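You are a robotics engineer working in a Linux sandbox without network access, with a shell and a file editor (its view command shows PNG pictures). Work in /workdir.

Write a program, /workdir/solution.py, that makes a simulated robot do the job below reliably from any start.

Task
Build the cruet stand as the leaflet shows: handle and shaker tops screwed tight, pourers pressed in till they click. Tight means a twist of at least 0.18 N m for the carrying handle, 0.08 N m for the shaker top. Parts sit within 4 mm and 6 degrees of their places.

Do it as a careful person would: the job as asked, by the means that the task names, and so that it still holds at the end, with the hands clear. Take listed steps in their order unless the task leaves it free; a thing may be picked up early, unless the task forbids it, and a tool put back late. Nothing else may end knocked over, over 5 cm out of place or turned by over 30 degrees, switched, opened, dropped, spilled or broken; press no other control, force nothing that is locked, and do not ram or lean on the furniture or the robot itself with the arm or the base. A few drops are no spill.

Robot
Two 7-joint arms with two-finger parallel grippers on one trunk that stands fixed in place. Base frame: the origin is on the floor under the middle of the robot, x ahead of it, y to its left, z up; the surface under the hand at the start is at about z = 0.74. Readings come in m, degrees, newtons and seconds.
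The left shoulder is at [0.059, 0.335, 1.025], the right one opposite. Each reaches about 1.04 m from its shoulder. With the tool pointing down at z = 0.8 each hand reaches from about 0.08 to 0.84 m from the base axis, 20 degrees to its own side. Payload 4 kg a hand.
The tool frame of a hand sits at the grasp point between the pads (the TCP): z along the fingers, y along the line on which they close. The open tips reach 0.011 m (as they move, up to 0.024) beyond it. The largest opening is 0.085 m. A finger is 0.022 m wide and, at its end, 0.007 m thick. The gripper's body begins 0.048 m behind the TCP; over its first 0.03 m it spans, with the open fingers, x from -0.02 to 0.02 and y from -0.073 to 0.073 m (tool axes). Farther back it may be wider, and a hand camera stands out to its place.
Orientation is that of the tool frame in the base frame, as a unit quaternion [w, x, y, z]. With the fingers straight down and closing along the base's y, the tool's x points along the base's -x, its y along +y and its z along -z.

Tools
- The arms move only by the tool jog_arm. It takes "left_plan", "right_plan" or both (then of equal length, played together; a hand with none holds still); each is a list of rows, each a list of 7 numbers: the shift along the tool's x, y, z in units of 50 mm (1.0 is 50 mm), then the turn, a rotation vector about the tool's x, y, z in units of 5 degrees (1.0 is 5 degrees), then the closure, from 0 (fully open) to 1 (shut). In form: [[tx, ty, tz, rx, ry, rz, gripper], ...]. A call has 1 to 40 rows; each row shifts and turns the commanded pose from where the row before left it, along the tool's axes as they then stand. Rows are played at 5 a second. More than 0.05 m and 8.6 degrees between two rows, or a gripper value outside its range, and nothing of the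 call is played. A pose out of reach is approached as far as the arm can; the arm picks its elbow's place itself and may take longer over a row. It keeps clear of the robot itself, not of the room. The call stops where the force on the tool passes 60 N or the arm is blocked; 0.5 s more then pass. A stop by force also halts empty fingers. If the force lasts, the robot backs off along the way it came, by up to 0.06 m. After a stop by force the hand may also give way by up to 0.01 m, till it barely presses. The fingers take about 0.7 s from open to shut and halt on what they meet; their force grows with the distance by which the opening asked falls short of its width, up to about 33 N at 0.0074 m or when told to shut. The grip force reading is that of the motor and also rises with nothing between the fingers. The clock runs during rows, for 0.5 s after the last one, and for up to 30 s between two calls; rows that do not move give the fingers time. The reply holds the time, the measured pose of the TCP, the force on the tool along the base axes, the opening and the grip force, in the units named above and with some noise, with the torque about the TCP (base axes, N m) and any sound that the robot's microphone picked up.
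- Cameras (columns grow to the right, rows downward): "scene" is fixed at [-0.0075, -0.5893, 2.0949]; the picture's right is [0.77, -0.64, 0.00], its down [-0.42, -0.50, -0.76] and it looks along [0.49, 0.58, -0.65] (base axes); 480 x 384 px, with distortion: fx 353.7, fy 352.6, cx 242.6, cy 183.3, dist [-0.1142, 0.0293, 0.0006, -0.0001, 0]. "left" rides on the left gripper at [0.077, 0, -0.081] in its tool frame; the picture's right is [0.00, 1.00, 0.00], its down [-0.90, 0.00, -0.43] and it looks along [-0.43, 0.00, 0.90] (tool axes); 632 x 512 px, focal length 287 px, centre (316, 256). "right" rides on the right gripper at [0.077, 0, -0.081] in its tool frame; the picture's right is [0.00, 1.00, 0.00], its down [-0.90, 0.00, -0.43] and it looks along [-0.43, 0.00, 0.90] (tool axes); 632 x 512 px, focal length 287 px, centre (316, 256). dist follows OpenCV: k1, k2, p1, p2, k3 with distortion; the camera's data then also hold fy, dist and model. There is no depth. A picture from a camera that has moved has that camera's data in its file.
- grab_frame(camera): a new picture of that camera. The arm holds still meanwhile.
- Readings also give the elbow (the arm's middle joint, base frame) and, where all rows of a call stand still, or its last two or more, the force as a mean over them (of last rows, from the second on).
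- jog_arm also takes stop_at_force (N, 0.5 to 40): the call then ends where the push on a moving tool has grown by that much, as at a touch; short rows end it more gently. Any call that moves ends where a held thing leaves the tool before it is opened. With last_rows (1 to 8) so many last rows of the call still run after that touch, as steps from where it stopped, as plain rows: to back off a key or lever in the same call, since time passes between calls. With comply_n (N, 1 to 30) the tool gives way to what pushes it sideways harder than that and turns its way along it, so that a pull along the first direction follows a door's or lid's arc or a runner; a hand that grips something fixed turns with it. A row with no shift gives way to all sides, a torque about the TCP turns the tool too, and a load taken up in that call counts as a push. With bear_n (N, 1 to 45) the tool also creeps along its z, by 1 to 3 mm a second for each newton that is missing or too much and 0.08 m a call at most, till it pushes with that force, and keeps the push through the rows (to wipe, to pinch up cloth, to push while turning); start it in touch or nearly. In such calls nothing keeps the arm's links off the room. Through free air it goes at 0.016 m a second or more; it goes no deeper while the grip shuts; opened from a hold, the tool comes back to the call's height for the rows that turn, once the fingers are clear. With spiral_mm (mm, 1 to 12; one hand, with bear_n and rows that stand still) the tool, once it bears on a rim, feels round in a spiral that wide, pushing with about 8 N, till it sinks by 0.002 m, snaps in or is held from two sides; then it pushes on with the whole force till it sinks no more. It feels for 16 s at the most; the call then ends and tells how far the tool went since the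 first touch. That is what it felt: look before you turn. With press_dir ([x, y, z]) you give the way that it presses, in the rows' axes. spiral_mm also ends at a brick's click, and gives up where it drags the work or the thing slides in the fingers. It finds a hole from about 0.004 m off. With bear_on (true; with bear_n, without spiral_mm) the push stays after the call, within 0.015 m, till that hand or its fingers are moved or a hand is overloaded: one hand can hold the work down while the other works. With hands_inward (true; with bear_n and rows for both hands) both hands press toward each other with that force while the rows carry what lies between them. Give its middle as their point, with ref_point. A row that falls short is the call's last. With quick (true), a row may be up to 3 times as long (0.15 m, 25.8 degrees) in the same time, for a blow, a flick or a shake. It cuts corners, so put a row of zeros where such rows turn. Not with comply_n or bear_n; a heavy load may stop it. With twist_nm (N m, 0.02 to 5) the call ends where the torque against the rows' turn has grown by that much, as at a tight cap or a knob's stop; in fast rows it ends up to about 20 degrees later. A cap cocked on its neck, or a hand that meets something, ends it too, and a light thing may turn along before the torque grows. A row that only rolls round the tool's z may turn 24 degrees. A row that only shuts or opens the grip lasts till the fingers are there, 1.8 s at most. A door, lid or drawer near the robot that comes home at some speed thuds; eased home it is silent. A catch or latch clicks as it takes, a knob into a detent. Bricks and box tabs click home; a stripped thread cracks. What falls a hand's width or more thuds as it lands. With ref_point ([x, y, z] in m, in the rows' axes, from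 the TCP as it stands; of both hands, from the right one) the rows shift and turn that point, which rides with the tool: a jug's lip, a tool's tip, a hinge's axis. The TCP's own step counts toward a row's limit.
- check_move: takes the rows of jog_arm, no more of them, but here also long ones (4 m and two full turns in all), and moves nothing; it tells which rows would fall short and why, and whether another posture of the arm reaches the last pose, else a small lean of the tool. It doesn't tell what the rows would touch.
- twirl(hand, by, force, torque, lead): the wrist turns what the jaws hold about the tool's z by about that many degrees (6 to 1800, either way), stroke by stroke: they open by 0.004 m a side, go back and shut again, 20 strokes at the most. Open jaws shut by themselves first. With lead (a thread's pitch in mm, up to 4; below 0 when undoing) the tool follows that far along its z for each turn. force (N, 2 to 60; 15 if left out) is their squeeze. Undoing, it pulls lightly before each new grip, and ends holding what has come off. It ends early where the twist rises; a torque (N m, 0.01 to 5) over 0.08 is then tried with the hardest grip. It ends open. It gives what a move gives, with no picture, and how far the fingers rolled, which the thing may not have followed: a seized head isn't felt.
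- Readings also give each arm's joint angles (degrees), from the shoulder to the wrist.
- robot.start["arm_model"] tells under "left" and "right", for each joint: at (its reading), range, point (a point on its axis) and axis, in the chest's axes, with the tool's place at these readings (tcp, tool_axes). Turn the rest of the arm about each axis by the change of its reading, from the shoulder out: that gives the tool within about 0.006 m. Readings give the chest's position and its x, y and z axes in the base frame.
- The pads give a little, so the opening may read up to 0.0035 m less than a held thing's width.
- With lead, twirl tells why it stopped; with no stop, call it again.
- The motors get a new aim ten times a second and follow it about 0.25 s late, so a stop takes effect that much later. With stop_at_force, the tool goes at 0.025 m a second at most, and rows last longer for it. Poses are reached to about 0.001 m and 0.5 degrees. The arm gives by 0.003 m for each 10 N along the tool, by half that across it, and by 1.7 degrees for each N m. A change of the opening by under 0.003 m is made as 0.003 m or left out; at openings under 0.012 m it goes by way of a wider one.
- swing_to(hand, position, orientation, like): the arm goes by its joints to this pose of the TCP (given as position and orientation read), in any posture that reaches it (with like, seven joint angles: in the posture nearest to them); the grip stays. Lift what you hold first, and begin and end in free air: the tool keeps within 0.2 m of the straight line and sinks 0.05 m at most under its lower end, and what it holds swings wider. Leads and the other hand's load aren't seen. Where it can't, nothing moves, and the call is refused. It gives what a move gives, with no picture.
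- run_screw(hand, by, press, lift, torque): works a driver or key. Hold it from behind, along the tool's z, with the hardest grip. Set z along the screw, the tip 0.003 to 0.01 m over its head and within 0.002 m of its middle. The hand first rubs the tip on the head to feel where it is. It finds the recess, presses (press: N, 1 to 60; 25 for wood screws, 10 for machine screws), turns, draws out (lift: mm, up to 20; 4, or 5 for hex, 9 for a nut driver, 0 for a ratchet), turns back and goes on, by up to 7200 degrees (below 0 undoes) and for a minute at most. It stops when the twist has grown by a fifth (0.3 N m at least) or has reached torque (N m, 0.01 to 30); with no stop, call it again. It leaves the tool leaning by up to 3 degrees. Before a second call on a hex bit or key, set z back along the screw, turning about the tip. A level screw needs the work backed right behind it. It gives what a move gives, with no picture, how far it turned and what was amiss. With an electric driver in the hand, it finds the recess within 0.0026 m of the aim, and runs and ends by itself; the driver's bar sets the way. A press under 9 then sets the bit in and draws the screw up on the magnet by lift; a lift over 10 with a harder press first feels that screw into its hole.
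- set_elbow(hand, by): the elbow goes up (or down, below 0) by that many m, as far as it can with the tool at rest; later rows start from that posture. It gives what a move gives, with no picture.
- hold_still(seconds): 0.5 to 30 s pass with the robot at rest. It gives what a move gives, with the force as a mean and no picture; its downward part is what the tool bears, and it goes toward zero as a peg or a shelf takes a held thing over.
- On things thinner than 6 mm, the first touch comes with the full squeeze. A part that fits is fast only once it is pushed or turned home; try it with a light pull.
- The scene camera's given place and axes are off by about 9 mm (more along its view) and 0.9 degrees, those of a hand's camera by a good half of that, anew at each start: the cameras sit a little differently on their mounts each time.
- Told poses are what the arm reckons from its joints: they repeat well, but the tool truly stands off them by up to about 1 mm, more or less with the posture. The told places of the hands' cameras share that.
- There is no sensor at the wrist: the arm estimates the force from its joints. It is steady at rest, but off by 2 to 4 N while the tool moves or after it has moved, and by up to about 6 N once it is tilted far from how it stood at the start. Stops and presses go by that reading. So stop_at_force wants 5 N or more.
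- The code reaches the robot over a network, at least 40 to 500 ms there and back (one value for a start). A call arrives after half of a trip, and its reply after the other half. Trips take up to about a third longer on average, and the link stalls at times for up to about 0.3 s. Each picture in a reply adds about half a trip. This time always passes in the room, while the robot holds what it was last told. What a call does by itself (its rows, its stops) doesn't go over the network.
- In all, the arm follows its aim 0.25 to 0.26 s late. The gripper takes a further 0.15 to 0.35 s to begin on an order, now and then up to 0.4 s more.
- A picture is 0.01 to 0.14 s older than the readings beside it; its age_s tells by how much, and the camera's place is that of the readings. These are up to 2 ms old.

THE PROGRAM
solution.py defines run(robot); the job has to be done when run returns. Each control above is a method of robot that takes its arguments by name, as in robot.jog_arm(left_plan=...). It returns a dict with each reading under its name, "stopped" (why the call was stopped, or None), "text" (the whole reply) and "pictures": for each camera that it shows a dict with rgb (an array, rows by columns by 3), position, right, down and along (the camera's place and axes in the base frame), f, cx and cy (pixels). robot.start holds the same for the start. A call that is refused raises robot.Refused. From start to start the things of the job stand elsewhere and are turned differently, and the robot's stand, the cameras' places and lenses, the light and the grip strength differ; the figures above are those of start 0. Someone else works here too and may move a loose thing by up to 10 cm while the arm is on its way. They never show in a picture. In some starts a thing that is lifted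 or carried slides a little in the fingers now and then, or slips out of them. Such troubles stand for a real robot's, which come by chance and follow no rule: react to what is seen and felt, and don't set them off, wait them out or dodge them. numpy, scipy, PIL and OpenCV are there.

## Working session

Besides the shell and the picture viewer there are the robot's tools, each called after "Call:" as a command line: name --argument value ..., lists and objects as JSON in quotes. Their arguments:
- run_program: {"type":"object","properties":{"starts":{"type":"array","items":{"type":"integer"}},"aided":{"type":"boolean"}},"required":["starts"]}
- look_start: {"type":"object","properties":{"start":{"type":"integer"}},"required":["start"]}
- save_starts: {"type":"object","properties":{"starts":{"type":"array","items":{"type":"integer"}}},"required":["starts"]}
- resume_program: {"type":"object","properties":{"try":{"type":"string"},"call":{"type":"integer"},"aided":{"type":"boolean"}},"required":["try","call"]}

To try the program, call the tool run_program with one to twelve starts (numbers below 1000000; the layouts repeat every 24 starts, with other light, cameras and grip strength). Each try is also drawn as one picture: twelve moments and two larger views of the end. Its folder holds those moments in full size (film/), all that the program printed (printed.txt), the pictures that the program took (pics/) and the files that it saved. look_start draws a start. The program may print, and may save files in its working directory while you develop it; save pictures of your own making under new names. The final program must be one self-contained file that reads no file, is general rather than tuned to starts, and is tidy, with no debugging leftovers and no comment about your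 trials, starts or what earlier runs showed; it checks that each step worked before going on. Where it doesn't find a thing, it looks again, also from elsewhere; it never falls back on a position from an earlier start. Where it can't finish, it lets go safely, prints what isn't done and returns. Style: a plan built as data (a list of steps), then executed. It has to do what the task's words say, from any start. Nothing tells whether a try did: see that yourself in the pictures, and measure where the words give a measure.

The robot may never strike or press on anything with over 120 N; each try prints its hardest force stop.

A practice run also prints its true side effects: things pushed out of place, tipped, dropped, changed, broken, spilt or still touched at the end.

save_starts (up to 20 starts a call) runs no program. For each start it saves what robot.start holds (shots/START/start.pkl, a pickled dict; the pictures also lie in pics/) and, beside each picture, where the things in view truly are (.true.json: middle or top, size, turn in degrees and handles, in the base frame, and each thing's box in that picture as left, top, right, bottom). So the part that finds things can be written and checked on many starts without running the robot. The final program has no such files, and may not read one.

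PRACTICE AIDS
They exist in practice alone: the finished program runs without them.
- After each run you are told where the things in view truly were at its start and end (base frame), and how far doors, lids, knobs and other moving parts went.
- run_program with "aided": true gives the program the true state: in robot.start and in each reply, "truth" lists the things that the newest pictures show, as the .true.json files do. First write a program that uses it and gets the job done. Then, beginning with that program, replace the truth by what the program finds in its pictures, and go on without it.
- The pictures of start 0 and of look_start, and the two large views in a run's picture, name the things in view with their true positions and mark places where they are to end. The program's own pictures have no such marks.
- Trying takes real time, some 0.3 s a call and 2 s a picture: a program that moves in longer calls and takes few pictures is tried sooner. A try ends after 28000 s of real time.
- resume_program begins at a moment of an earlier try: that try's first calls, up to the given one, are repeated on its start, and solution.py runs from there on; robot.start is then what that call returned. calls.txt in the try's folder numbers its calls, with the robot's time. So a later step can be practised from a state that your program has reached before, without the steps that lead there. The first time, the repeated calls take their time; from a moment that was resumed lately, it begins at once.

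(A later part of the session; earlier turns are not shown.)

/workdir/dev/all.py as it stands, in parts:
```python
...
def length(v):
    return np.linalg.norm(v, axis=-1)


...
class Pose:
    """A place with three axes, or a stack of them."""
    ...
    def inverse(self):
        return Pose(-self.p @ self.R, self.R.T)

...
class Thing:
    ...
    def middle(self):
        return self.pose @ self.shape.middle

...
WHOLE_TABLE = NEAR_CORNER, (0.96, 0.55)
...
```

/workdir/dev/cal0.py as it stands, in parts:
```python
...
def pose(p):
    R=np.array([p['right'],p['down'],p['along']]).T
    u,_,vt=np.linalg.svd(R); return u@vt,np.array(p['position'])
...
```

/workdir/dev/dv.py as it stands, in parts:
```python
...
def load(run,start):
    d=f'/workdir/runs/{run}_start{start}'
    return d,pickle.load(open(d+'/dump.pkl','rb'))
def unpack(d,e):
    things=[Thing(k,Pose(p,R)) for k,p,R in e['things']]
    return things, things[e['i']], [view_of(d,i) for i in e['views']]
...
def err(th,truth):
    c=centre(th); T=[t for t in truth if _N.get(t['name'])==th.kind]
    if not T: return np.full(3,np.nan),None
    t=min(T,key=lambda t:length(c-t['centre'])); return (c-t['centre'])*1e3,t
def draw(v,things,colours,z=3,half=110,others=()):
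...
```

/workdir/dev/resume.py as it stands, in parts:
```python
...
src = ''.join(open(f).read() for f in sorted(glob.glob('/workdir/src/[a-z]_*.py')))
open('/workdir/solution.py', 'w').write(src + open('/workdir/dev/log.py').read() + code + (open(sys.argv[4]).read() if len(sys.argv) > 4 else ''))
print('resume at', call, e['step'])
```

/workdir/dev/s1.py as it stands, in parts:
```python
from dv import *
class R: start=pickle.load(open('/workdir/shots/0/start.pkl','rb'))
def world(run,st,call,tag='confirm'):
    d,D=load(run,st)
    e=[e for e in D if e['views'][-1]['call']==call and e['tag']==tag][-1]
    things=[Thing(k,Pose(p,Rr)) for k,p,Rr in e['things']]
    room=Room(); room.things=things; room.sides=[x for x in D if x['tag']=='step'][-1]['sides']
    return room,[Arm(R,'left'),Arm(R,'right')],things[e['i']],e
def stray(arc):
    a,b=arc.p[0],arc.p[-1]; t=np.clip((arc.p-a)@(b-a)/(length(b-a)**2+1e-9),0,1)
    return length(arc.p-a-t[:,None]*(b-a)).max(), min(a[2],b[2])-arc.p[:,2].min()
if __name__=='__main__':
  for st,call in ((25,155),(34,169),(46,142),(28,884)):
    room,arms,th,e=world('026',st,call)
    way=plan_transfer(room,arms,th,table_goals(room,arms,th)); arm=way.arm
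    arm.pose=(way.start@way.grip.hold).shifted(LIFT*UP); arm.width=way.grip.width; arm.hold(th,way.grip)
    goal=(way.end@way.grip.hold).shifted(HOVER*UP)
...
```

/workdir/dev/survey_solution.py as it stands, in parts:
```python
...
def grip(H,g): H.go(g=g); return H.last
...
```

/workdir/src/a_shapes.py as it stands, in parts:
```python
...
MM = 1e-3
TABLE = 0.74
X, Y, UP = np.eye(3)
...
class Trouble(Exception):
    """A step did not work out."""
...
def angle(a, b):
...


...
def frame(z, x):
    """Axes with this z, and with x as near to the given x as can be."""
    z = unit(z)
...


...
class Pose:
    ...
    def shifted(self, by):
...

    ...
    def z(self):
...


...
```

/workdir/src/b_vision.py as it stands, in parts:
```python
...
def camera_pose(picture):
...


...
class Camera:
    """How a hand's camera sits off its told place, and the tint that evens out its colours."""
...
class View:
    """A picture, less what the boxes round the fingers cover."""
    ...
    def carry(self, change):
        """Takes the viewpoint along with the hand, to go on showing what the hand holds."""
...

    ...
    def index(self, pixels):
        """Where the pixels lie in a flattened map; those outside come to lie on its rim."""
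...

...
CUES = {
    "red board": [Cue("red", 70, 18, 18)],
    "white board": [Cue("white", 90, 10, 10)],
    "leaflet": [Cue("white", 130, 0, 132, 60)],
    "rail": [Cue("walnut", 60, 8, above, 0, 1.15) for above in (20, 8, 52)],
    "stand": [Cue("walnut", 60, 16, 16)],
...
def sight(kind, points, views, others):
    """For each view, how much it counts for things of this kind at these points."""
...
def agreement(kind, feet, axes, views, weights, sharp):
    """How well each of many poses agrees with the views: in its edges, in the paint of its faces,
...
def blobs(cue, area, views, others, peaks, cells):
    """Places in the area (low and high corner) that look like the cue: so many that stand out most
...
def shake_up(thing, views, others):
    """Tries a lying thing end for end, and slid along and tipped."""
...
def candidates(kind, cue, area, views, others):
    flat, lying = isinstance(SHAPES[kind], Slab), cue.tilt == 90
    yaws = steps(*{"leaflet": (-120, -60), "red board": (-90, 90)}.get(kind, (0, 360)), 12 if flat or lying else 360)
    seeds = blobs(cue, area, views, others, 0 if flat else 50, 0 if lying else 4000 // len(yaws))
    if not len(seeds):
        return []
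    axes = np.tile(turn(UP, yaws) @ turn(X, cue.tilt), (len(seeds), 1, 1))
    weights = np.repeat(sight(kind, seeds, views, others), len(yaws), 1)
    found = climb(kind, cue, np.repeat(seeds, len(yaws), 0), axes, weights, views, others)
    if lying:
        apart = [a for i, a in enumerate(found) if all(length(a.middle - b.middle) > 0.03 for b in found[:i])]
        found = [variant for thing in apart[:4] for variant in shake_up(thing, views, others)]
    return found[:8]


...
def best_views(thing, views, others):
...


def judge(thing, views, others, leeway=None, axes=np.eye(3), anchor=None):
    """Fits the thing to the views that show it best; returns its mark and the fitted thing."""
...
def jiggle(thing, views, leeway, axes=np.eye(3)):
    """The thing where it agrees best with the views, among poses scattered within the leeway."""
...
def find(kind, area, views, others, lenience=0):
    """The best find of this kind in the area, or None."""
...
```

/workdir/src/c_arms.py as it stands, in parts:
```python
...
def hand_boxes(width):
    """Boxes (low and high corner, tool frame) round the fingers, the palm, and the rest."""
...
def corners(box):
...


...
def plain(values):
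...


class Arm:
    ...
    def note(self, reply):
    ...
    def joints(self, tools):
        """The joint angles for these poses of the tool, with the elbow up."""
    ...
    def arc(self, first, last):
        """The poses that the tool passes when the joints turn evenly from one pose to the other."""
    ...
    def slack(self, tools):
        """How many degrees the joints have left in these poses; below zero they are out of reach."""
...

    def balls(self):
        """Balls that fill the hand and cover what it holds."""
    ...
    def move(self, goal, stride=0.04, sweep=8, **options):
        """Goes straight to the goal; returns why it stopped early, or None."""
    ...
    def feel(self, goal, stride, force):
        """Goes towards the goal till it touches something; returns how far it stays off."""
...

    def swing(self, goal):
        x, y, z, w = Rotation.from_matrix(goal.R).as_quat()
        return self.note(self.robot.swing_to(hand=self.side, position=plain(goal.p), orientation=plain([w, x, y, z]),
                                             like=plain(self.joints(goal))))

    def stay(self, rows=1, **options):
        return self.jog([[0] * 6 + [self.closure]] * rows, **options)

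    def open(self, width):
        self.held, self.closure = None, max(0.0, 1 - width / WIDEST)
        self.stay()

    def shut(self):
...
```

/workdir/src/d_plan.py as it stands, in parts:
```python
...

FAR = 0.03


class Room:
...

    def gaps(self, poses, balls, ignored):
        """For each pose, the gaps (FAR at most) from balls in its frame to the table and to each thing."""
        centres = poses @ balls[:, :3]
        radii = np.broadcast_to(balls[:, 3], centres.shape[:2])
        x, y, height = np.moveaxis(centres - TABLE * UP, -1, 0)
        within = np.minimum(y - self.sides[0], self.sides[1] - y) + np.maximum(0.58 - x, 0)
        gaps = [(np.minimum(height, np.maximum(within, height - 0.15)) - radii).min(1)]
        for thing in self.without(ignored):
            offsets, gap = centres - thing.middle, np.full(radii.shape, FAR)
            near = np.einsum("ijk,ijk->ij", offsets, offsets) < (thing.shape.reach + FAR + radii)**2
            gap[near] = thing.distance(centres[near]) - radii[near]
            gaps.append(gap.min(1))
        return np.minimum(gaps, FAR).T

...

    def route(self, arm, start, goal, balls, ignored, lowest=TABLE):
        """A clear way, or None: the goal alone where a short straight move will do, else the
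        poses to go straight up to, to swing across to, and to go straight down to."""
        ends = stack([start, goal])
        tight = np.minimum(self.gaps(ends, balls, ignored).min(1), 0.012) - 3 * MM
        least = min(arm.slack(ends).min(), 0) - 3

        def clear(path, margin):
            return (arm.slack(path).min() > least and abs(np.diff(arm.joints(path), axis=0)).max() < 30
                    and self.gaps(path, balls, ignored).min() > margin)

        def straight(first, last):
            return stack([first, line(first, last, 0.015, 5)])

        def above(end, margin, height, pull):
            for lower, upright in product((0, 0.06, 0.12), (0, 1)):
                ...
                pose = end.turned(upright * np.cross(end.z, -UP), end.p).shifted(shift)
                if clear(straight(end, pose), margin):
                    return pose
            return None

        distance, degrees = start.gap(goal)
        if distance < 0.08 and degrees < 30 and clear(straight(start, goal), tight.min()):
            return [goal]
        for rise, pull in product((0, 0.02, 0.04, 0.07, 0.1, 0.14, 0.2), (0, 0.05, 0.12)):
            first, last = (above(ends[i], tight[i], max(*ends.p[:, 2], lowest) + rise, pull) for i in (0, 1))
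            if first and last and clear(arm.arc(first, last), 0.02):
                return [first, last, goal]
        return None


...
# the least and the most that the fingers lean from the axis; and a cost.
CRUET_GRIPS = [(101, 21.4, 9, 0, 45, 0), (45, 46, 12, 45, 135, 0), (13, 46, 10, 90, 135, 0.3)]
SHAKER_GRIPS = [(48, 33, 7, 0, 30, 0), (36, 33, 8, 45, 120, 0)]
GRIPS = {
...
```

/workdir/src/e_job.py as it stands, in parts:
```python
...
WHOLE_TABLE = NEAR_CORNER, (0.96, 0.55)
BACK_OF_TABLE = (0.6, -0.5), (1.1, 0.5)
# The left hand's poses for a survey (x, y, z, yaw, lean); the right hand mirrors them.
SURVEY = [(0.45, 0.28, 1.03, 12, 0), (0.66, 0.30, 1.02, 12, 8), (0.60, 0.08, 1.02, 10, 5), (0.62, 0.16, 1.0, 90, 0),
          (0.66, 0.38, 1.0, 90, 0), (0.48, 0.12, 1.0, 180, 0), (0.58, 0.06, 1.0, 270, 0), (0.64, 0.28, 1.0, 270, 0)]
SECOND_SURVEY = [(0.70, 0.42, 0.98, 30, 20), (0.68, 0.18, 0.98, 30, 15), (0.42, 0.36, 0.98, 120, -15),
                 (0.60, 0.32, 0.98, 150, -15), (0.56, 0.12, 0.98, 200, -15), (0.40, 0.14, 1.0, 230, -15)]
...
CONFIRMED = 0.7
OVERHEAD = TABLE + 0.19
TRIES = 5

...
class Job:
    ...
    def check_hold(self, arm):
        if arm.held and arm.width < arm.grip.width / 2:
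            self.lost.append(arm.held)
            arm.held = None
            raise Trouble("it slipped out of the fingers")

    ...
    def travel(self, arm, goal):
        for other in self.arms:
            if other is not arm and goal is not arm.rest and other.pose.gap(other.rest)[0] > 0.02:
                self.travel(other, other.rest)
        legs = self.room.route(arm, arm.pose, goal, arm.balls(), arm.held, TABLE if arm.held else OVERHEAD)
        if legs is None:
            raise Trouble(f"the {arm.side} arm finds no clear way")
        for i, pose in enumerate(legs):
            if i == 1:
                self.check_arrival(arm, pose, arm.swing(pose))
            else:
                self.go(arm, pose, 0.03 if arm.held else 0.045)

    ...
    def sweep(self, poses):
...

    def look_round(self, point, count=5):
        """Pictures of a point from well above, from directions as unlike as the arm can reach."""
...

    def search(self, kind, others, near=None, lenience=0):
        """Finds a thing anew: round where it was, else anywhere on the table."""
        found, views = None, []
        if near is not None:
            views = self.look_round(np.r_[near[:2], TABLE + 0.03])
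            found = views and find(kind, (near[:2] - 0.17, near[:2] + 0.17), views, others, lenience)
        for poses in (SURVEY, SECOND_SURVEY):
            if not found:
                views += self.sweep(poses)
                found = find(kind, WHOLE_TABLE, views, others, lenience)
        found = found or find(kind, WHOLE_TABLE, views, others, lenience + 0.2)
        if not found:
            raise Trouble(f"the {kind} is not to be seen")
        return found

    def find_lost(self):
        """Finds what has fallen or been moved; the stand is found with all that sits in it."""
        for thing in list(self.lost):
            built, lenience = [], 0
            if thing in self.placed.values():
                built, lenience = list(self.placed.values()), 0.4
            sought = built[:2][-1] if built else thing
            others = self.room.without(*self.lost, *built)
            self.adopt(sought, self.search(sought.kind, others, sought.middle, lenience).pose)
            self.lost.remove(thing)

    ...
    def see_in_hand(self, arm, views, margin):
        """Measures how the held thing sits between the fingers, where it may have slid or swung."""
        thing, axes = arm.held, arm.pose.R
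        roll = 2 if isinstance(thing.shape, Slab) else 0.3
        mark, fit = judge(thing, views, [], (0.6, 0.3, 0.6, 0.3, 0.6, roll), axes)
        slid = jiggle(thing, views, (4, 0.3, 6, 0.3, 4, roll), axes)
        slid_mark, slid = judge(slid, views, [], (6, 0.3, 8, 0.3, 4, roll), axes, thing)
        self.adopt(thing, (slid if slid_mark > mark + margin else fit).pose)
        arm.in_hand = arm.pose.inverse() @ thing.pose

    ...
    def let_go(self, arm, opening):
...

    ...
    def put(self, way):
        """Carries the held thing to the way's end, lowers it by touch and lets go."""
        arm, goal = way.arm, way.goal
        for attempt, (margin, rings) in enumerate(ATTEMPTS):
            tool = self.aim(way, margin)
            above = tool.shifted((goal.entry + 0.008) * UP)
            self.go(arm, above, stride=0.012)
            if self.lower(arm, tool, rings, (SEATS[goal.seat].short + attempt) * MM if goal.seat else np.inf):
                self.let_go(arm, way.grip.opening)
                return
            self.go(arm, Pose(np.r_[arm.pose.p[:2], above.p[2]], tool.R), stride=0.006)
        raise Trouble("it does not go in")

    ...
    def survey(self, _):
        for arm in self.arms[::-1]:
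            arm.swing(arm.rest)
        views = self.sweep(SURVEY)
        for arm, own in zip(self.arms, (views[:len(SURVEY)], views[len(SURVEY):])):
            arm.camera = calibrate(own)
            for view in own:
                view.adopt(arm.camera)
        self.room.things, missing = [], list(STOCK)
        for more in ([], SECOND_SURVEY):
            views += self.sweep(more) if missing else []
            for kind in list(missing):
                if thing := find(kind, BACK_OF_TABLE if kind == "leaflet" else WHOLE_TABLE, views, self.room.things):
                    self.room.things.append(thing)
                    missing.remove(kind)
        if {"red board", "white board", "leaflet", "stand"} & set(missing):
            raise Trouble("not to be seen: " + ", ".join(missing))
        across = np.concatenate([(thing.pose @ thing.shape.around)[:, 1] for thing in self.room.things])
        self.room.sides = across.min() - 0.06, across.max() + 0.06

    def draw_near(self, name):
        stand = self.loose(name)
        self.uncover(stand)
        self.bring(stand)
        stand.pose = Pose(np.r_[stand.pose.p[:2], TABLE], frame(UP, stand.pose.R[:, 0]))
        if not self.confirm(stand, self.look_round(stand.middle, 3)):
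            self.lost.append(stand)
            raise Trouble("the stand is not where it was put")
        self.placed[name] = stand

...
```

View /workdir/v/a.png

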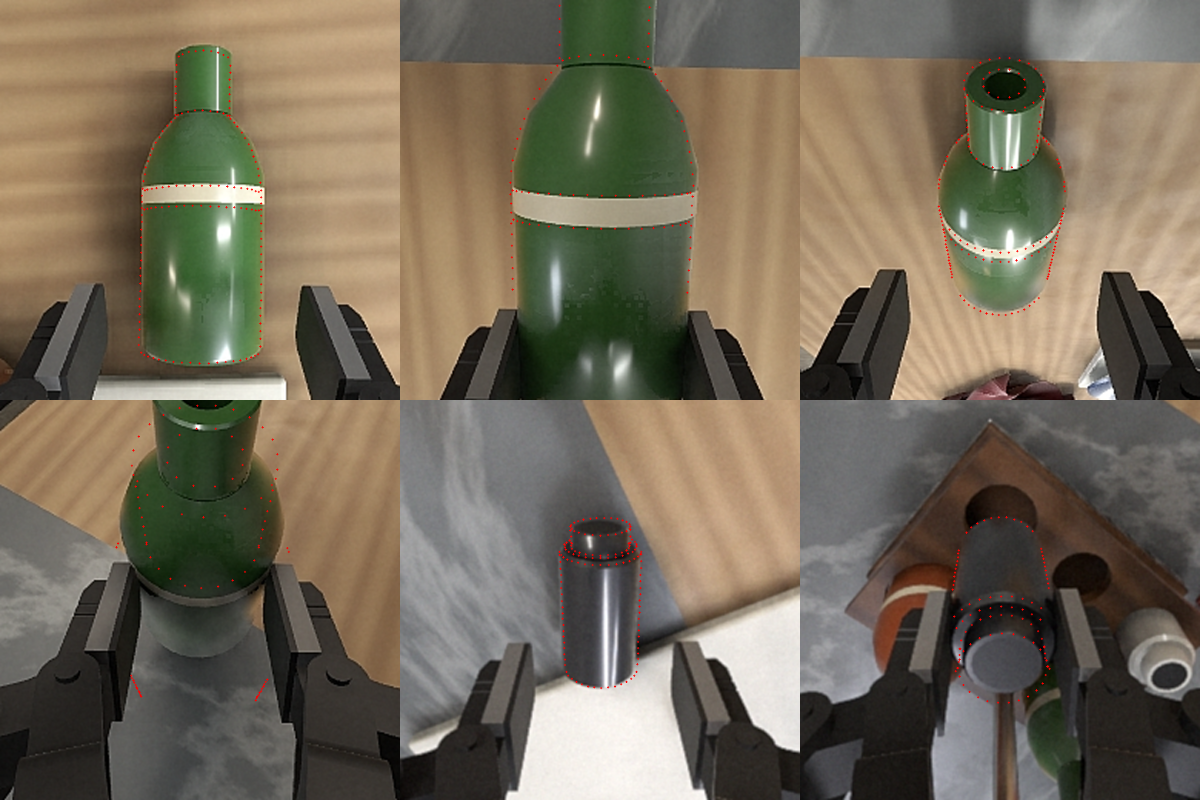

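```bash
cd /workdir/dev && cat >> dv.py <<'EOF'
def survey_views(run,st,first=0,last=None):
    """all pictures taken between two calls, with open fingers assumed"""
    d,D=load(run,st); infos={v['side']:v for e in D for v in e['views'] if 'side' in v}
    calls=[int(l.split()[0]) for l in open(d+'/calls.txt') if 'grab_frame' in l]
    steps_=[e for e in D if e['tag']=='step']; last=last or steps_[1]['call']; arms=dict(zip(('left','right'),steps_[1]['arms']))
    fs=sorted([f for f in glob.glob(d+'/pics/*.png') if '/000_' not in f],key=lambda f:int(f.split('/')[-1].split('_')[0])); out=[]
    i0=next(iter(infos.values())); cam=Pose(*i0['tool']).inverse()@Pose(*i0['told'])
    for f,c in zip(fs,calls):
        if not first<=c<=last: continue
        j=json.load(open(f[:-4]+'.json')); side='left' if 'left' in f.split('/')[-1] else 'right'
        pic=dict(j,rgb=cv2.imread(f)[...,::-1].copy()); tool=camera_pose(pic)@cam.inverse(); a=arms[side]
        v=View(pic,Camera(Pose(a[0],a[1]),a[2]),[tool@corners(b) for b in hand_boxes(.085)[:7]]); v.call=c; v.tool=tool; out.append(v)
    return out,[Thing(k,Pose(p,R)) for k,p,R in steps_[1]['things']]
EOF
cat > s4.py <<'EOF'
from dv import *
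views,things=survey_views('026',28); print(len(views),[t.kind for t in things])
d,D=load('026',28); e=[e for e in D if e['views'][-1]['call']==838][-1]; _,th,_=unpack(d,e)
oth=[t for t in things if t.kind not in('top','pourer','handle','salt shaker')]
m,f=judge(th,views,oth); print('true',m, agreement(th.kind,f.pose.p[None],f.pose.R[None],views,sight(th.kind,f.middle[None],views,oth),1)*100)
for cue in CUES[th.kind]:
    seeds=blobs(cue,WHOLE_TABLE,views,oth,50,0); print('seed rank',np.flatnonzero(length(seeds-th.middle)<.025))
    for c in candidates(th.kind,cue,WHOLE_TABLE,views,oth):
        m,t=judge(c,views,oth); print(cue.tilt,round(m,2),t.middle*1e3)
bv=best_views(th,views,oth); cv2.imwrite('/workdir/v/a.png',np.hstack([draw(v,[f],[(0,0,255)],z=2,half=45) for v in bv]))
EOF
python3 s4.py; grep stock ../runs/026_start*/log.txt | cut -c1-200
```

```text
28 ['red board', 'white board', 'leaflet', 'rail', 'stand', 'oil cruet', 'vinegar cruet', 'pot', 'salt shaker', 'handle', 'top', 'pourer', 'top', 'pourer']
true 1.0708117295530912 [[31.5 60.4 36.8]]
seed rank []
0 0.59 [ 633.3 -438.7  782.3]
0 0.13 [ 674.5 -670.4  773. ]
0 0.54 [ 926.9 -615.2  773. ]
0 0.44 [ 664.9 -242.   773. ]
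0 0.47 [ 644.1 -219.1  773. ]
seed rank [0 2]
90 0.85 [ 956.4 -505.7  759.7]
90 0.8 [ 957.  -497.1  761.7]
90 0.82 [ 943.8 -546.4  757.6]
90 0.55 [ 947.5 -537.7  757.2]
90 0.83 [ 923.2 -597.8  758. ]
90 0.61 [ 923.3 -588.1  760.8]
90 0.81 [979.6 511.2 753.7]
90 0.8 [964.7 511.4 753.4]
../runs/026_start25/log.txt:  83 #42 stock rai545,130 sta599,-123 oil680,-532L vin703,-265 pot603,-412 pep533,-378 sal422,-288L han677,85L top588,-295 pou655,190 top659,-393 pou548,21L
../runs/026_start26/log.txt:  87 #43 stock rai605,207 sta640,-11 oil729,-330 vin736,-205 pot660,-253 pep641,-119L sal627,-339 han755,170L top570,-268 pou698,291 top565,-185 pou712,233
../runs/026_start28/log.txt: 223 #75 stock rai595,131 sta568,-116 oil844,-468L vin749,-321 pot683,-325 sal633,-439 han705,70 top703,-410 pou557,18L top600,-358 pou684,17L
../runs/026_start29/log.txt: 217 #75 stock rai595,181 sta633,-53 oil750,-335 vin673,-128L pot682,-291 pep566,-317 sal650,-365 han726,129L top575,-259 pou640,70L top567,-204 pou702,71L
../runs/026_start31/log.txt: 101 #42 stock rai545,130 sta591,-92 oil711,-410 vin689,-527L pot636,-374 pep600,-286 sal694,-201L han655,70 top536,-279 pou655,130 top566,-357 pou655,190
../runs/026_start34/log.txt:  80 #42 stock rai569,215 sta639,-20 oil797,-319L vin718,-237 pot593,-184 pep705,-117L sal499,-221 han686,125L top525,-290 pou680,221 top598,-231 pou677,280
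../runs/026_start46/log.txt:  90 #42 stock rai647,329 sta719,105 oil893,-299L vin900,-59L pot611,-83 pep721,-81 sal701,-215 han755,274L top639,-133 pou764,374 top757,-201 pou757,315
../runs/026_start47/log.txt:  90 #44 stock rai596,280 sta676,68 oil847,-264L vin764,-168 pot651,-199 pep689,-142 sal553,-177 han706,220 top576,-239 pou706,280 top605,-187 pou731,164L
```

View /workdir/v/a.png

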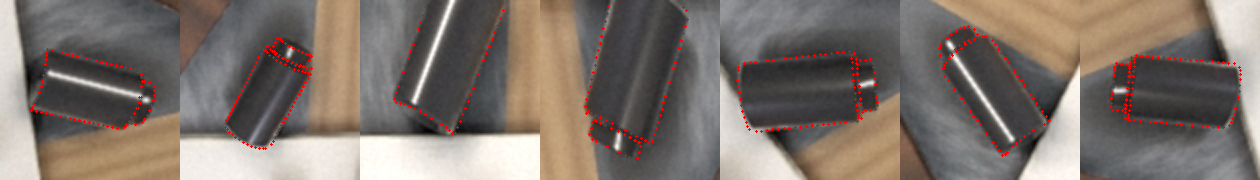

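```bash
cd /workdir && cat > dev/ed.py <<'EOF'
def sub(path, old, new):
    s = open(path).read()
    assert s.count(old) == 1, (path, old[:60], s.count(old))
    open(path, 'w').write(s.replace(old, new))
def between(path, first, nxt, new):
    s = open(path).read()
    i = s.index(first); j = s.index(nxt, i)
    open(path, 'w').write(s[:i] + new + s[j:])
SH, V, A, P, E, L = ['/workdir/' + f for f in ('src/a_shapes.py', 'src/b_vision.py', 'src/c_arms.py', 'src/d_plan.py', 'src/e_job.py', 'dev/log.py')]
EOF
cd dev && python3 - <<'EOF'
from ed import *
between(A, '    def swing(self, goal):', '    def stay(', '''    def swing(self, goal):
        """Turns the joints evenly to the goal; a way that is long or refused is gone in halves."""
        arc, (x, y, z, w) = self.arc(self.pose, goal), Rotation.from_matrix(goal.R).as_quat()
        if len(arc.p) < 26:
            with suppress(self.robot.Refused):
                return self.note(self.robot.swing_to(hand=self.side, position=plain(goal.p),
                                                     orientation=plain([w, x, y, z]), like=plain(self.joints(goal))))
        if len(arc.p) < 6:
            return self.move(goal)
        return self.swing(arc[len(arc.p) // 2]) or self.swing(goal)

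''')
sub(A, '''        poses to go straight up to, to swing across to, and to go straight down to."""
''', '''        poses to go straight up to, to swing across to, and to go straight down to. What is
        carried stays over the table."""
''')
sub(A, '''        least = min(arm.slack(ends).min(), 0) - 3
''', '''        least = min(arm.slack(ends).min(), 0) - 3
        nearest = min(ends.p[:, 0].min() - 0.02, 0.34) if held else 0
''')
sub(A, '''                    and self.gaps(path, balls, ignored).min() > margin)
''', '''                    and path.p[:, 0].min() > nearest and self.gaps(path, balls, held).min() > margin)
''')
sub(A, "def route(self, arm, start, goal, balls, ignored, lowest=TABLE):", "def route(self, arm, start, goal, balls, held):")
sub(A, "tight = np.minimum(self.gaps(ends, balls, ignored).min(1), 0.012) - 3 * MM", "tight = np.minimum(self.gaps(ends, balls, held).min(1), 0.012) - 3 * MM")
sub(A, '''        for rise, pull in product((0, 0.02, 0.04, 0.07, 0.1, 0.14, 0.2), (0, 0.05, 0.12)):
            first, last = (above(ends[i], tight[i], max(*ends.p[:, 2], lowest) + rise, pull) for i in (0, 1))
''', '''        level = max(*ends.p[:, 2], TABLE if held else OVERHEAD)
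        for rise, pull in sorted(product((0, 0.02, 0.04, 0.07, 0.1, 0.14, 0.2), (0, 0.05, 0.12)), key=sum):
            first, last = (above(ends[i], tight[i], level + rise, pull) for i in (0, 1))
''')
sub(A, "FAR = 0.03\n", "FAR, OVERHEAD = 0.03, TABLE + 0.19\n")
sub(E, "OVERHEAD = TABLE + 0.19\n", "")
sub(E, "arm.balls(), arm.held, TABLE if arm.held else OVERHEAD)", "arm.balls(), arm.held)")
sub(A, '''    def gaps(self, poses, balls, ignored):''', '''    def round_the_boards(self):
        """The area (low and high corner) where the parts are to be expected."""
        middles = np.array([thing.middle[:2] for thing in self.things if "board" in thing.kind])
        return middles.min(0) - (0.36, 0.24), middles.max(0) + 0.24

    def gaps(self, poses, balls, ignored):''')
between(E, '    def search(self', '    def find_lost(', '''    def search(self, kind, others, near=None, lenience=0):
        """Finds a thing anew: round where it was, else wherever a sweep shows something like it."""
        views, boards = [], self.room.round_the_boards()
        for more, area in ((SURVEY, boards), ([], boards), (SECOND_SURVEY, boards), ([], WHOLE_TABLE),
                           ([], WHOLE_TABLE), ([], None)):
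            if near is not None:
                views += self.look_round(np.r_[near[:2], TABLE + 0.03])
                if found := views and find(kind, (near[:2] - 0.17, near[:2] + 0.17), views, others, lenience):
                    return found
            views += self.sweep(more)
            hint = area and find(kind, area, views, others, lenience + 0.4)
            near, lenience = hint.middle if hint else None, lenience + 0.04
        raise Trouble(f"the {kind} is not to be seen")

''')
sub(E, '''                if thing := find(kind, BACK_OF_TABLE if kind == "leaflet" else WHOLE_TABLE, views, self.room.things):
''', '''                area = AREAS.get(kind) or (self.room.round_the_boards() if self.room.things else WHOLE_TABLE)
                if thing := find(kind, area, views, self.room.things):
''')
sub(E, '''BACK_OF_TABLE = (0.6, -0.5), (1.1, 0.5)
''', '''AREAS = {"red board": WHOLE_TABLE, "white board": WHOLE_TABLE, "leaflet": ((0.6, -0.5), (1.1, 0.5))}
''')
sub(V, "for thing in apart[:4] for variant in shake_up(thing, views, others)]\n    return found[:8]", "for thing in apart[:6] for variant in shake_up(thing, views, others)]\n    return found[:12 if lying else 8]")
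sub(E, '''                self.let_go(arm, way.grip.opening)
                return
''', '''                if not goal.seat and way.end.z[2] > 0.9:
                    thing.pose = Pose(np.r_[thing.pose.p[:2], TABLE], frame(UP, thing.pose.R[:, 0]))
                self.let_go(arm, way.grip.opening)
                return
''')
sub(E, '''        arm, goal = way.arm, way.goal
        for attempt''', '''        arm, goal, thing = way.arm, way.goal, way.arm.held
        for attempt''')
sub(E, '''        stand.pose = Pose(np.r_[stand.pose.p[:2], TABLE], frame(UP, stand.pose.R[:, 0]))
''', '')
sub(E, '''            self.lost.append(arm.held)
            arm.feel(''', '''            self.lost.append(arm.held)
            arm.feel(arm.pose.shifted(max(0.4 - arm.pose.p[0], 0) * X), 0.005, 8)
            arm.feel(''')
sub(P, "CRUET_GRIPS = [(101, 21.4, 9, 0, 45, 0), (45, 46, 12, 45, 135, 0), (13, 46, 10, 90, 135, 0.3)]\nSHAKER_GRIPS = [(48, 33, 7, 0, 30, 0), (36, 33, 8, 45, 120, 0)]",
 "CRUET_GRIPS = [(101, 21.4, 9, 0, 45, 0), (45, 46, 16, 45, 135, 0), (45, 46, 12, 45, 135, 0.6),\n               (13, 46, 10, 90, 135, 0.9)]\nSHAKER_GRIPS = [(48, 33, 7, 0, 30, 0), (36, 33, 11, 45, 120, 0), (36, 33, 8, 45, 120, 0.5)]")
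EOF
cat > h7.py <<'EOF'
from dv import *
VAR={'old':((4,.3,6,.3,4),(6,.3,8,.3,4)),'x2':((1.5,.3,7,.3,3),(1.5,.3,9,.3,3)),'x1':((1.5,.3,7,.3,2),(.7,.3,4,.3,1.5))}
rows=[]
for run,st in [('026',s) for s in (26,28,31,47,29,34)]:
    d,D=load(run,st)
    for e in D:
        if e['tag']!='hand': continue
        things,th,views=unpack(d,e); v=views[-1]; views[0].carry(v.tool@views[0].tool.inverse()); ax=v.tool.R
        roll=2 if isinstance(th.shape,Slab) else .3
        m,f=judge(th,views,[],(.6,.3,.6,.3,.6,roll),ax); out=[f"{st} {v.call} {th.kind[:6]} n{len(views)} was {err(th,v.truth)[0]@ax} {m:.2f}"]; r=[0,*(err(f,v.truth)[0]@ax)]
        for k,(a,b) in VAR.items():
            s=jiggle(th,views,(*a,roll),ax); m2,s=judge(s,views,[],(*b,roll),ax,th if k!='x1' else s)
            out.append(f"{m2-m:+.2f} {err(s,v.truth)[0]@ax} {angle(s.pose.z,th.pose.z):.0f}"); r+=[m2-m,*(err(s,v.truth)[0]@ax)]
        rows.append(r)
        if max(r[4],r[8],r[12])>.25: print(' | '.join(out))
rows=np.array(rows).reshape(len(rows),-1,4); print(len(rows)); print(np.nanmean(abs(rows[:,:,1:]),0).round(2).tolist()); print(np.nanpercentile(abs(rows[:,:,1:]),90,0).round(1).tolist())
EOF
python3 h7.py
```

```text
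26 60 stand n1 was [ 2.  -0.1  1.1] 0.94 | +0.46 [ 0.  -0.1  2.9] 0 | +0.45 [ 0.1 -0.1  2.7] 0 | +0.45 [ 0.  -0.2  2.8] 0
26 407 pepper n1 was [ 0.8  0.1 -0.1] 0.85 | +0.63 [-3.   0.   3.6] 1 | +0.45 [-1.6  0.1  1.8] 1 | +0.51 [-2.1  0.1  2.6] 1
28 92 stand n1 was [-0.5  0.5 -0.6] 1.01 | +0.31 [-0.5  0.5  2.3] 0 | +0.30 [-0.5  0.5  2.3] 0 | +0.36 [-0.5  0.7  2.5] 0
28 163 handle n2 was [-0.7 -0.6  0. ] 0.73 | +0.18 [ 2.  -0.5 -4.6] 1 | +0.08 [ 0.3 -0.4 -1.8] 1 | +0.31 [ 2.2 -0.3 -4.9] 1
28 246 oil cr n1 was [ 2.9 -0.3 -1.9] 0.58 | +0.43 [ 1.1 -0.   3. ] 1 | +0.42 [1.8 0.  2.6] 2 | +0.48 [ 1.4 -0.   3. ] 2
28 274 oil cr n2 was [ 1.7  0.1 -0.3] 1.21 | +0.28 [-0.9 -0.   0.7] 0 | +0.27 [-0.5 -0.  -0.1] 0 | +0.26 [-0.4 -0.1 -0.4] 1
28 367 pourer n1 was [ 0.2 -0.5 -0.3] 0.83 | +0.33 [ 0.5 -0.5  1.3] 0 | +0.02 [ -0.2  -0.5 -10.3] 0 | +0.30 [ 0.6 -0.4  1.2] 0
28 482 pourer n1 was [ 0.3  0.1 -1.3] 0.89 | +0.59 [0.7 0.1 1.2] 0 | +0.59 [0.4 0.1 1.6] 0 | +0.60 [1.1 0.1 0.6] 0
28 847 pepper n1 was [ 1.3  0.2 -1.8] 0.77 | +0.39 [-1.9  0.2  3.1] 0 | +0.17 [0.5 0.2 0.6] 2 | +0.21 [-0.1  0.   1.3] 1
28 924 pepper n2 was [-0.2 -0.3 -2.7] 0.99 | +0.37 [-2.7 -0.1  4.1] 0 | +0.28 [-1.4 -0.1  1.9] 0 | +0.29 [-1.1  0.   1.6] 0
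31 60 stand n1 was [-2.  0.  0.] 0.98 | +0.42 [-1.6  0.   3.7] 0 | +0.42 [-1.7  0.   3.8] 0 | +0.42 [-1.8  0.1  3.8] 0
31 238 vinega n1 was [-0.9  0.3  0.2] 1.23 | +0.30 [1.8 0.3 2.3] 2 | +0.21 [-0.2  0.3 -0.8] 2 | +0.21 [ 0.2  0.2 -0.6] 1
31 383 salt s n1 was [-1.4  0.7  0.7] 1.02 | +0.25 [-0.6  0.5  1.7] 0 | +0.29 [-1.2  0.5  2.3] 0 | +0.28 [-1.8  0.5  2.8] 0
47 62 stand n1 was [-0.   0.3 -0.1] 1.09 | +0.30 [-1.2  0.3  2.7] 0 | +0.30 [-1.1  0.3  2.6] 0 | +0.32 [-1.2  0.1  2.8] 0
47 237 oil cr n1 was [ 1.2 -0.1  0.3] 1.04 | +0.32 [0.8 0.2 2.4] 2 | +0.31 [0.8 0.2 2.5] 2 | +0.37 [0.9 0.3 2.4] 2
47 262 oil cr n1 was [ -5.3   1.3 -27.2] -0.25 | +1.45 [-1.   1.4 -4.5] 2 | +1.45 [-1.8  1.4 -2.5] 3 | +0.32 [ -8.9   1.2 -38.1] 1
47 425 pourer n1 was [ 2.4 -0.2 -0. ] 0.79 | +0.35 [ 0.6 -0.3  0.3] 0 | +0.27 [ 2.4 -0.3 -1.6] 0 | +0.35 [ 1.2 -0.3 -0.4] 1
47 447 pourer n1 was [0.5 0.1 0.1] 0.89 | +0.25 [1.1 0.2 0.3] 1 | +0.22 [0.5 0.2 1. ] 1 | +0.59 [0.8 0.7 0.8] 1
29 93 vinega n1 was [ 1.  -0.4  1.5] 0.93 | +0.36 [ 0.6 -0.1 -0.3] 1 | +0.36 [ 0.6 -0.1 -0.3] 1 | +0.41 [ 0.6 -0.  -0.1] 1
29 119 stand n1 was [ 0.  -0.3  0.3] 0.91 | +0.43 [-1.6 -0.3  2.8] 0 | +0.43 [-1.6 -0.3  2.8] 0 | +0.42 [-1.6 -0.3  2.9] 0
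29 195 handle n1 was [ 1.2  0.  -1.5] 0.87 | +0.24 [0.4 0.1 0.4] 2 | +0.18 [0.5 0.1 0.6] 2 | +0.27 [0.2 0.4 0.5] 3
34 62 pepper n1 was [-3.  -0.3  4. ] 0.80 | +0.54 [-4.  -0.2  2.3] 1 | +0.54 [-3.3 -0.3  1.8] 1 | +0.56 [-3.7 -0.2  2.1] 1
73
[[0.85, 0.38, 1.17], [1.06, 0.38, 1.61], [0.84, 0.38, 1.39], [1.01, 0.38, 1.83]]
[[1.7, 0.8, 1.7], [2.0, 0.8, 3.5], [1.7, 0.8, 2.6], [1.8, 0.8, 2.8]]Traceback (most recent call last):
  File "<stdin>", line 14, in <module>
  File "/workdir/dev/ed.py", line 3, in sub
    assert s.count(old) == 1, (path, old[:60], s.count(old))
           ^^^^^^^^^^^^^^^^^
AssertionError: ('/workdir/src/c_arms.py', '        poses to go straight up to, to swing across to, and ', 0)
```

```bash
cd /workdir/dev && python3 - <<'EOF'
from ed import *
sub(P, '''        poses to go straight up to, to swing across to, and to go straight down to."""
''', '''        poses to go straight up to, to swing across to, and to go straight down to. What is
        carried stays over the table."""
''')
sub(P, '''        least = min(arm.slack(ends).min(), 0) - 3
''', '''        least = min(arm.slack(ends).min(), 0) - 3
        nearest = min(ends.p[:, 0].min() - 0.02, 0.34) if held else 0
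''')
sub(P, '''                    and self.gaps(path, balls, ignored).min() > margin)
''', '''                    and path.p[:, 0].min() > nearest and self.gaps(path, balls, held).min() > margin)
''')
sub(P, "def route(self, arm, start, goal, balls, ignored, lowest=TABLE):", "def route(self, arm, start, goal, balls, held):")
sub(P, "tight = np.minimum(self.gaps(ends, balls, ignored).min(1), 0.012) - 3 * MM", "tight = np.minimum(self.gaps(ends, balls, held).min(1), 0.012) - 3 * MM")
sub(P, '''        for rise, pull in product((0, 0.02, 0.04, 0.07, 0.1, 0.14, 0.2), (0, 0.05, 0.12)):
            first, last = (above(ends[i], tight[i], max(*ends.p[:, 2], lowest) + rise, pull) for i in (0, 1))
''', '''        level = max(*ends.p[:, 2], TABLE if held else OVERHEAD)
        for rise, pull in sorted(product((0, 0.02, 0.04, 0.07, 0.1, 0.14, 0.2), (0, 0.05, 0.12)), key=sum):
            first, last = (above(ends[i], tight[i], level + rise, pull) for i in (0, 1))
''')
sub(P, "FAR = 0.03\n", "FAR, OVERHEAD = 0.03, TABLE + 0.19\n")
sub(E, "OVERHEAD = TABLE + 0.19\n", "")
sub(E, "arm.balls(), arm.held, TABLE if arm.held else OVERHEAD)", "arm.balls(), arm.held)")
sub(P, '''    def gaps(self, poses, balls, ignored):''', '''    def round_the_boards(self):
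        """The area (low and high corner) where the parts are to be expected."""
        middles = np.array([thing.middle[:2] for thing in self.things if "board" in thing.kind])
        return middles.min(0) - (0.36, 0.24), middles.max(0) + 0.24

    def gaps(self, poses, balls, ignored):''')
between(E, '    def search(self', '    def find_lost(', '''    def search(self, kind, others, near=None, lenience=0):
        """Finds a thing anew: round where it was, else wherever a sweep shows something like it."""
        views, boards = [], self.room.round_the_boards()
        for more, area in ((SURVEY, boards), ([], boards), (SECOND_SURVEY, boards), ([], WHOLE_TABLE),
                           ([], WHOLE_TABLE), ([], None)):
            if near is not None:
                views += self.look_round(np.r_[near[:2], TABLE + 0.03])
                if found := views and find(kind, (near[:2] - 0.17, near[:2] + 0.17), views, others, lenience):
                    return found
            views += self.sweep(more)
            hint = area and find(kind, area, views, others, lenience + 0.4)
            near, lenience = hint.middle if hint else None, lenience + 0.04
        raise Trouble(f"the {kind} is not to be seen")

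''')
sub(E, '''                if thing := find(kind, BACK_OF_TABLE if kind == "leaflet" else WHOLE_TABLE, views, self.room.things):
''', '''                area = AREAS.get(kind) or (self.room.round_the_boards() if self.room.things else WHOLE_TABLE)
                if thing := find(kind, area, views, self.room.things):
''')
sub(E, '''BACK_OF_TABLE = (0.6, -0.5), (1.1, 0.5)
''', '''AREAS = {"red board": WHOLE_TABLE, "white board": WHOLE_TABLE, "leaflet": ((0.6, -0.5), (1.1, 0.5))}
''')
sub(V, "for thing in apart[:4] for variant in shake_up(thing, views, others)]\n    return found[:8]", "for thing in apart[:6] for variant in shake_up(thing, views, others)]\n    return found[:12 if lying else 8]")
sub(E, '''                self.let_go(arm, way.grip.opening)
                return
''', '''                if not goal.seat and way.end.z[2] > 0.9:
                    thing.pose = Pose(np.r_[thing.pose.p[:2], TABLE], frame(UP, thing.pose.R[:, 0]))
                self.let_go(arm, way.grip.opening)
                return
''')
sub(E, '''        arm, goal = way.arm, way.goal
        for attempt''', '''        arm, goal, thing = way.arm, way.goal, way.arm.held
        for attempt''')
sub(E, '''        stand.pose = Pose(np.r_[stand.pose.p[:2], TABLE], frame(UP, stand.pose.R[:, 0]))
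''', '')
sub(E, '''            self.lost.append(arm.held)
            arm.feel(''', '''            self.lost.append(arm.held)
            arm.feel(arm.pose.shifted(max(0.4 - arm.pose.p[0], 0) * X), 0.005, 8)
            arm.feel(''')
sub(P, "CRUET_GRIPS = [(101, 21.4, 9, 0, 45, 0), (45, 46, 12, 45, 135, 0), (13, 46, 10, 90, 135, 0.3)]\nSHAKER_GRIPS = [(48, 33, 7, 0, 30, 0), (36, 33, 8, 45, 120, 0)]",
 "CRUET_GRIPS = [(101, 21.4, 9, 0, 45, 0), (45, 46, 16, 45, 135, 0), (45, 46, 12, 45, 135, 0.6),\n               (13, 46, 10, 90, 135, 0.9)]\nSHAKER_GRIPS = [(48, 33, 7, 0, 30, 0), (36, 33, 11, 45, 120, 0), (36, 33, 8, 45, 120, 0.5)]")
sub(E, "(4, 0.3, 6, 0.3, 4, roll)", "(1.5, 0.3, 7, 0.3, 3, roll)")
sub(E, "(6, 0.3, 8, 0.3, 4, roll)", "(1.5, 0.3, 9, 0.3, 3, roll)")
EOF
grep -n "def swing" -A12 ../src/c_arms.py; sed -n 30,42p p1.py; cat lib.py | head -8; python3 s1.py
```

```text
145:    def swing(self, goal):
146-        """Turns the joints evenly to the goal; a way that is long or refused is gone in halves."""
147-        arc, (x, y, z, w) = self.arc(self.pose, goal), Rotation.from_matrix(goal.R).as_quat()
148-        if len(arc.p) < 26:
149-            with suppress(self.robot.Refused):
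150-                return self.note(self.robot.swing_to(hand=self.side, position=plain(goal.p),
151-                                                     orientation=plain([w, x, y, z]), like=plain(self.joints(goal))))
152-        if len(arc.p) < 6:
153-            return self.move(goal)
154-        return self.swing(arc[len(arc.p) // 2]) or self.swing(goal)
155-
156-    def stay(self, rows=1, **options):
157-        return self.jog([[0] * 6 + [self.closure]] * rows, **options)
    st.pose=w.end if w else Pose(np.array([.42,0,TABLE]),turn(UP,180))
    for name,(kind,host,off,entry,loose,lean) in SE.items():
        t=[t for t in room.things if t.kind==kind and t not in placed.values()][0]; txt=name[:3]
        seat=Pose(placed[host].pose@(np.array(off)*MM),placed[host].pose.R if kind=='rail' else np.eye(3)); aside(t)
        for k in range(4):
            g=[Goal([seat.shifted(loose*MM*UP)],[0],(entry-loose)*MM,lean,name)]+(table_goals(room,arms,t) if kind!='rail' else [])
            w=plan_transfer(room,arms,t,g)
            if not w: txt+=' FAIL'; break
            txt+=' '+desc(w,t); t.pose=w.end
            if w.goal.seat: break
        else: txt+=' LOOP'
        t.pose=seat; placed[name]=t; out.append(txt)
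    print(s,f'{time.time()-t0:.0f}s','|'.join(out),flush=True)
import sys,glob,json,pickle,time,os
import numpy as np
np.set_printoptions(precision=4,suppress=True,linewidth=200)
exec(compile(''.join(open(f).read() for f in sorted(glob.glob('/workdir/src/[a-z]_*.py'))),'/workdir/dev/all.py','exec'))
open('/workdir/dev/all.py','w').write(''.join(open(f).read() for f in sorted(glob.glob('/workdir/src/[a-z]_*.py'))))
NAMES={'cruet stand':'stand','holed rail':'rail','green oil cruet':'oil cruet','brown vinegar cruet':'vinegar cruet','white salt shaker':'salt shaker','black pepper shaker':'pepper shaker','blue toothpick pot':'pot','carrying handle':'handle','pourer':'pourer','shaker top':'top','red drying board':'red board','white cruet board':'white board','cruet stand leaflet':'leaflet'}
def load_survey(s):
    d=glob.glob(f'/workdir/runs/01[56]_start{s}')[0]
25 [array([420.2, 233.9, 844.7]), array([420. , 303.1, 844.7]), array([420. , 303.1, 844.7])] [  35.   37.    0.  106.   28.   59. -144.] [ 40.  52.   0. 102.  43.  78.  20.] [8.4 6.3] [-0.   0.5 -0.9] [ 0.   0.9 -0.5]
34 [array([349.7, 233.4, 864.7]), array([420. , 303.1, 864.7]), array([420. , 303.1, 844.7])] [  41.   30.    0.  116.   26.   58. -150.] [ 40.  50.   0. 102.  43.  80.  22.] [5.2 3.1] [ 0.   0.5 -0.9] [ 0.   0.9 -0.5]
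46 [array([420.2, 234. , 984.7]), array([420. , 336.9, 984.7]), array([420. , 336.9, 844.7])] [  35.   24.    0.   96.   24.   79. -134.] [-37.  35.   0. 103. -44.  89. -33.] [87.9 45.7] [ 0.   0.5 -0.9] [-0.  -0.9 -0.5]
28 [array([ 419.8, -310.6,  837.2]), array([ 427.6, -247.6,  837.2]), array([ 427.6, -247.6,  817.2])] [ 26.  35.   0. 114.  35.  52.  37.] [-10.  61.   0.  79. -30.  94. 158.] [63.2 28.8] [-0.  -0.5 -0.9] [-0.6  0.6 -0.5]
```

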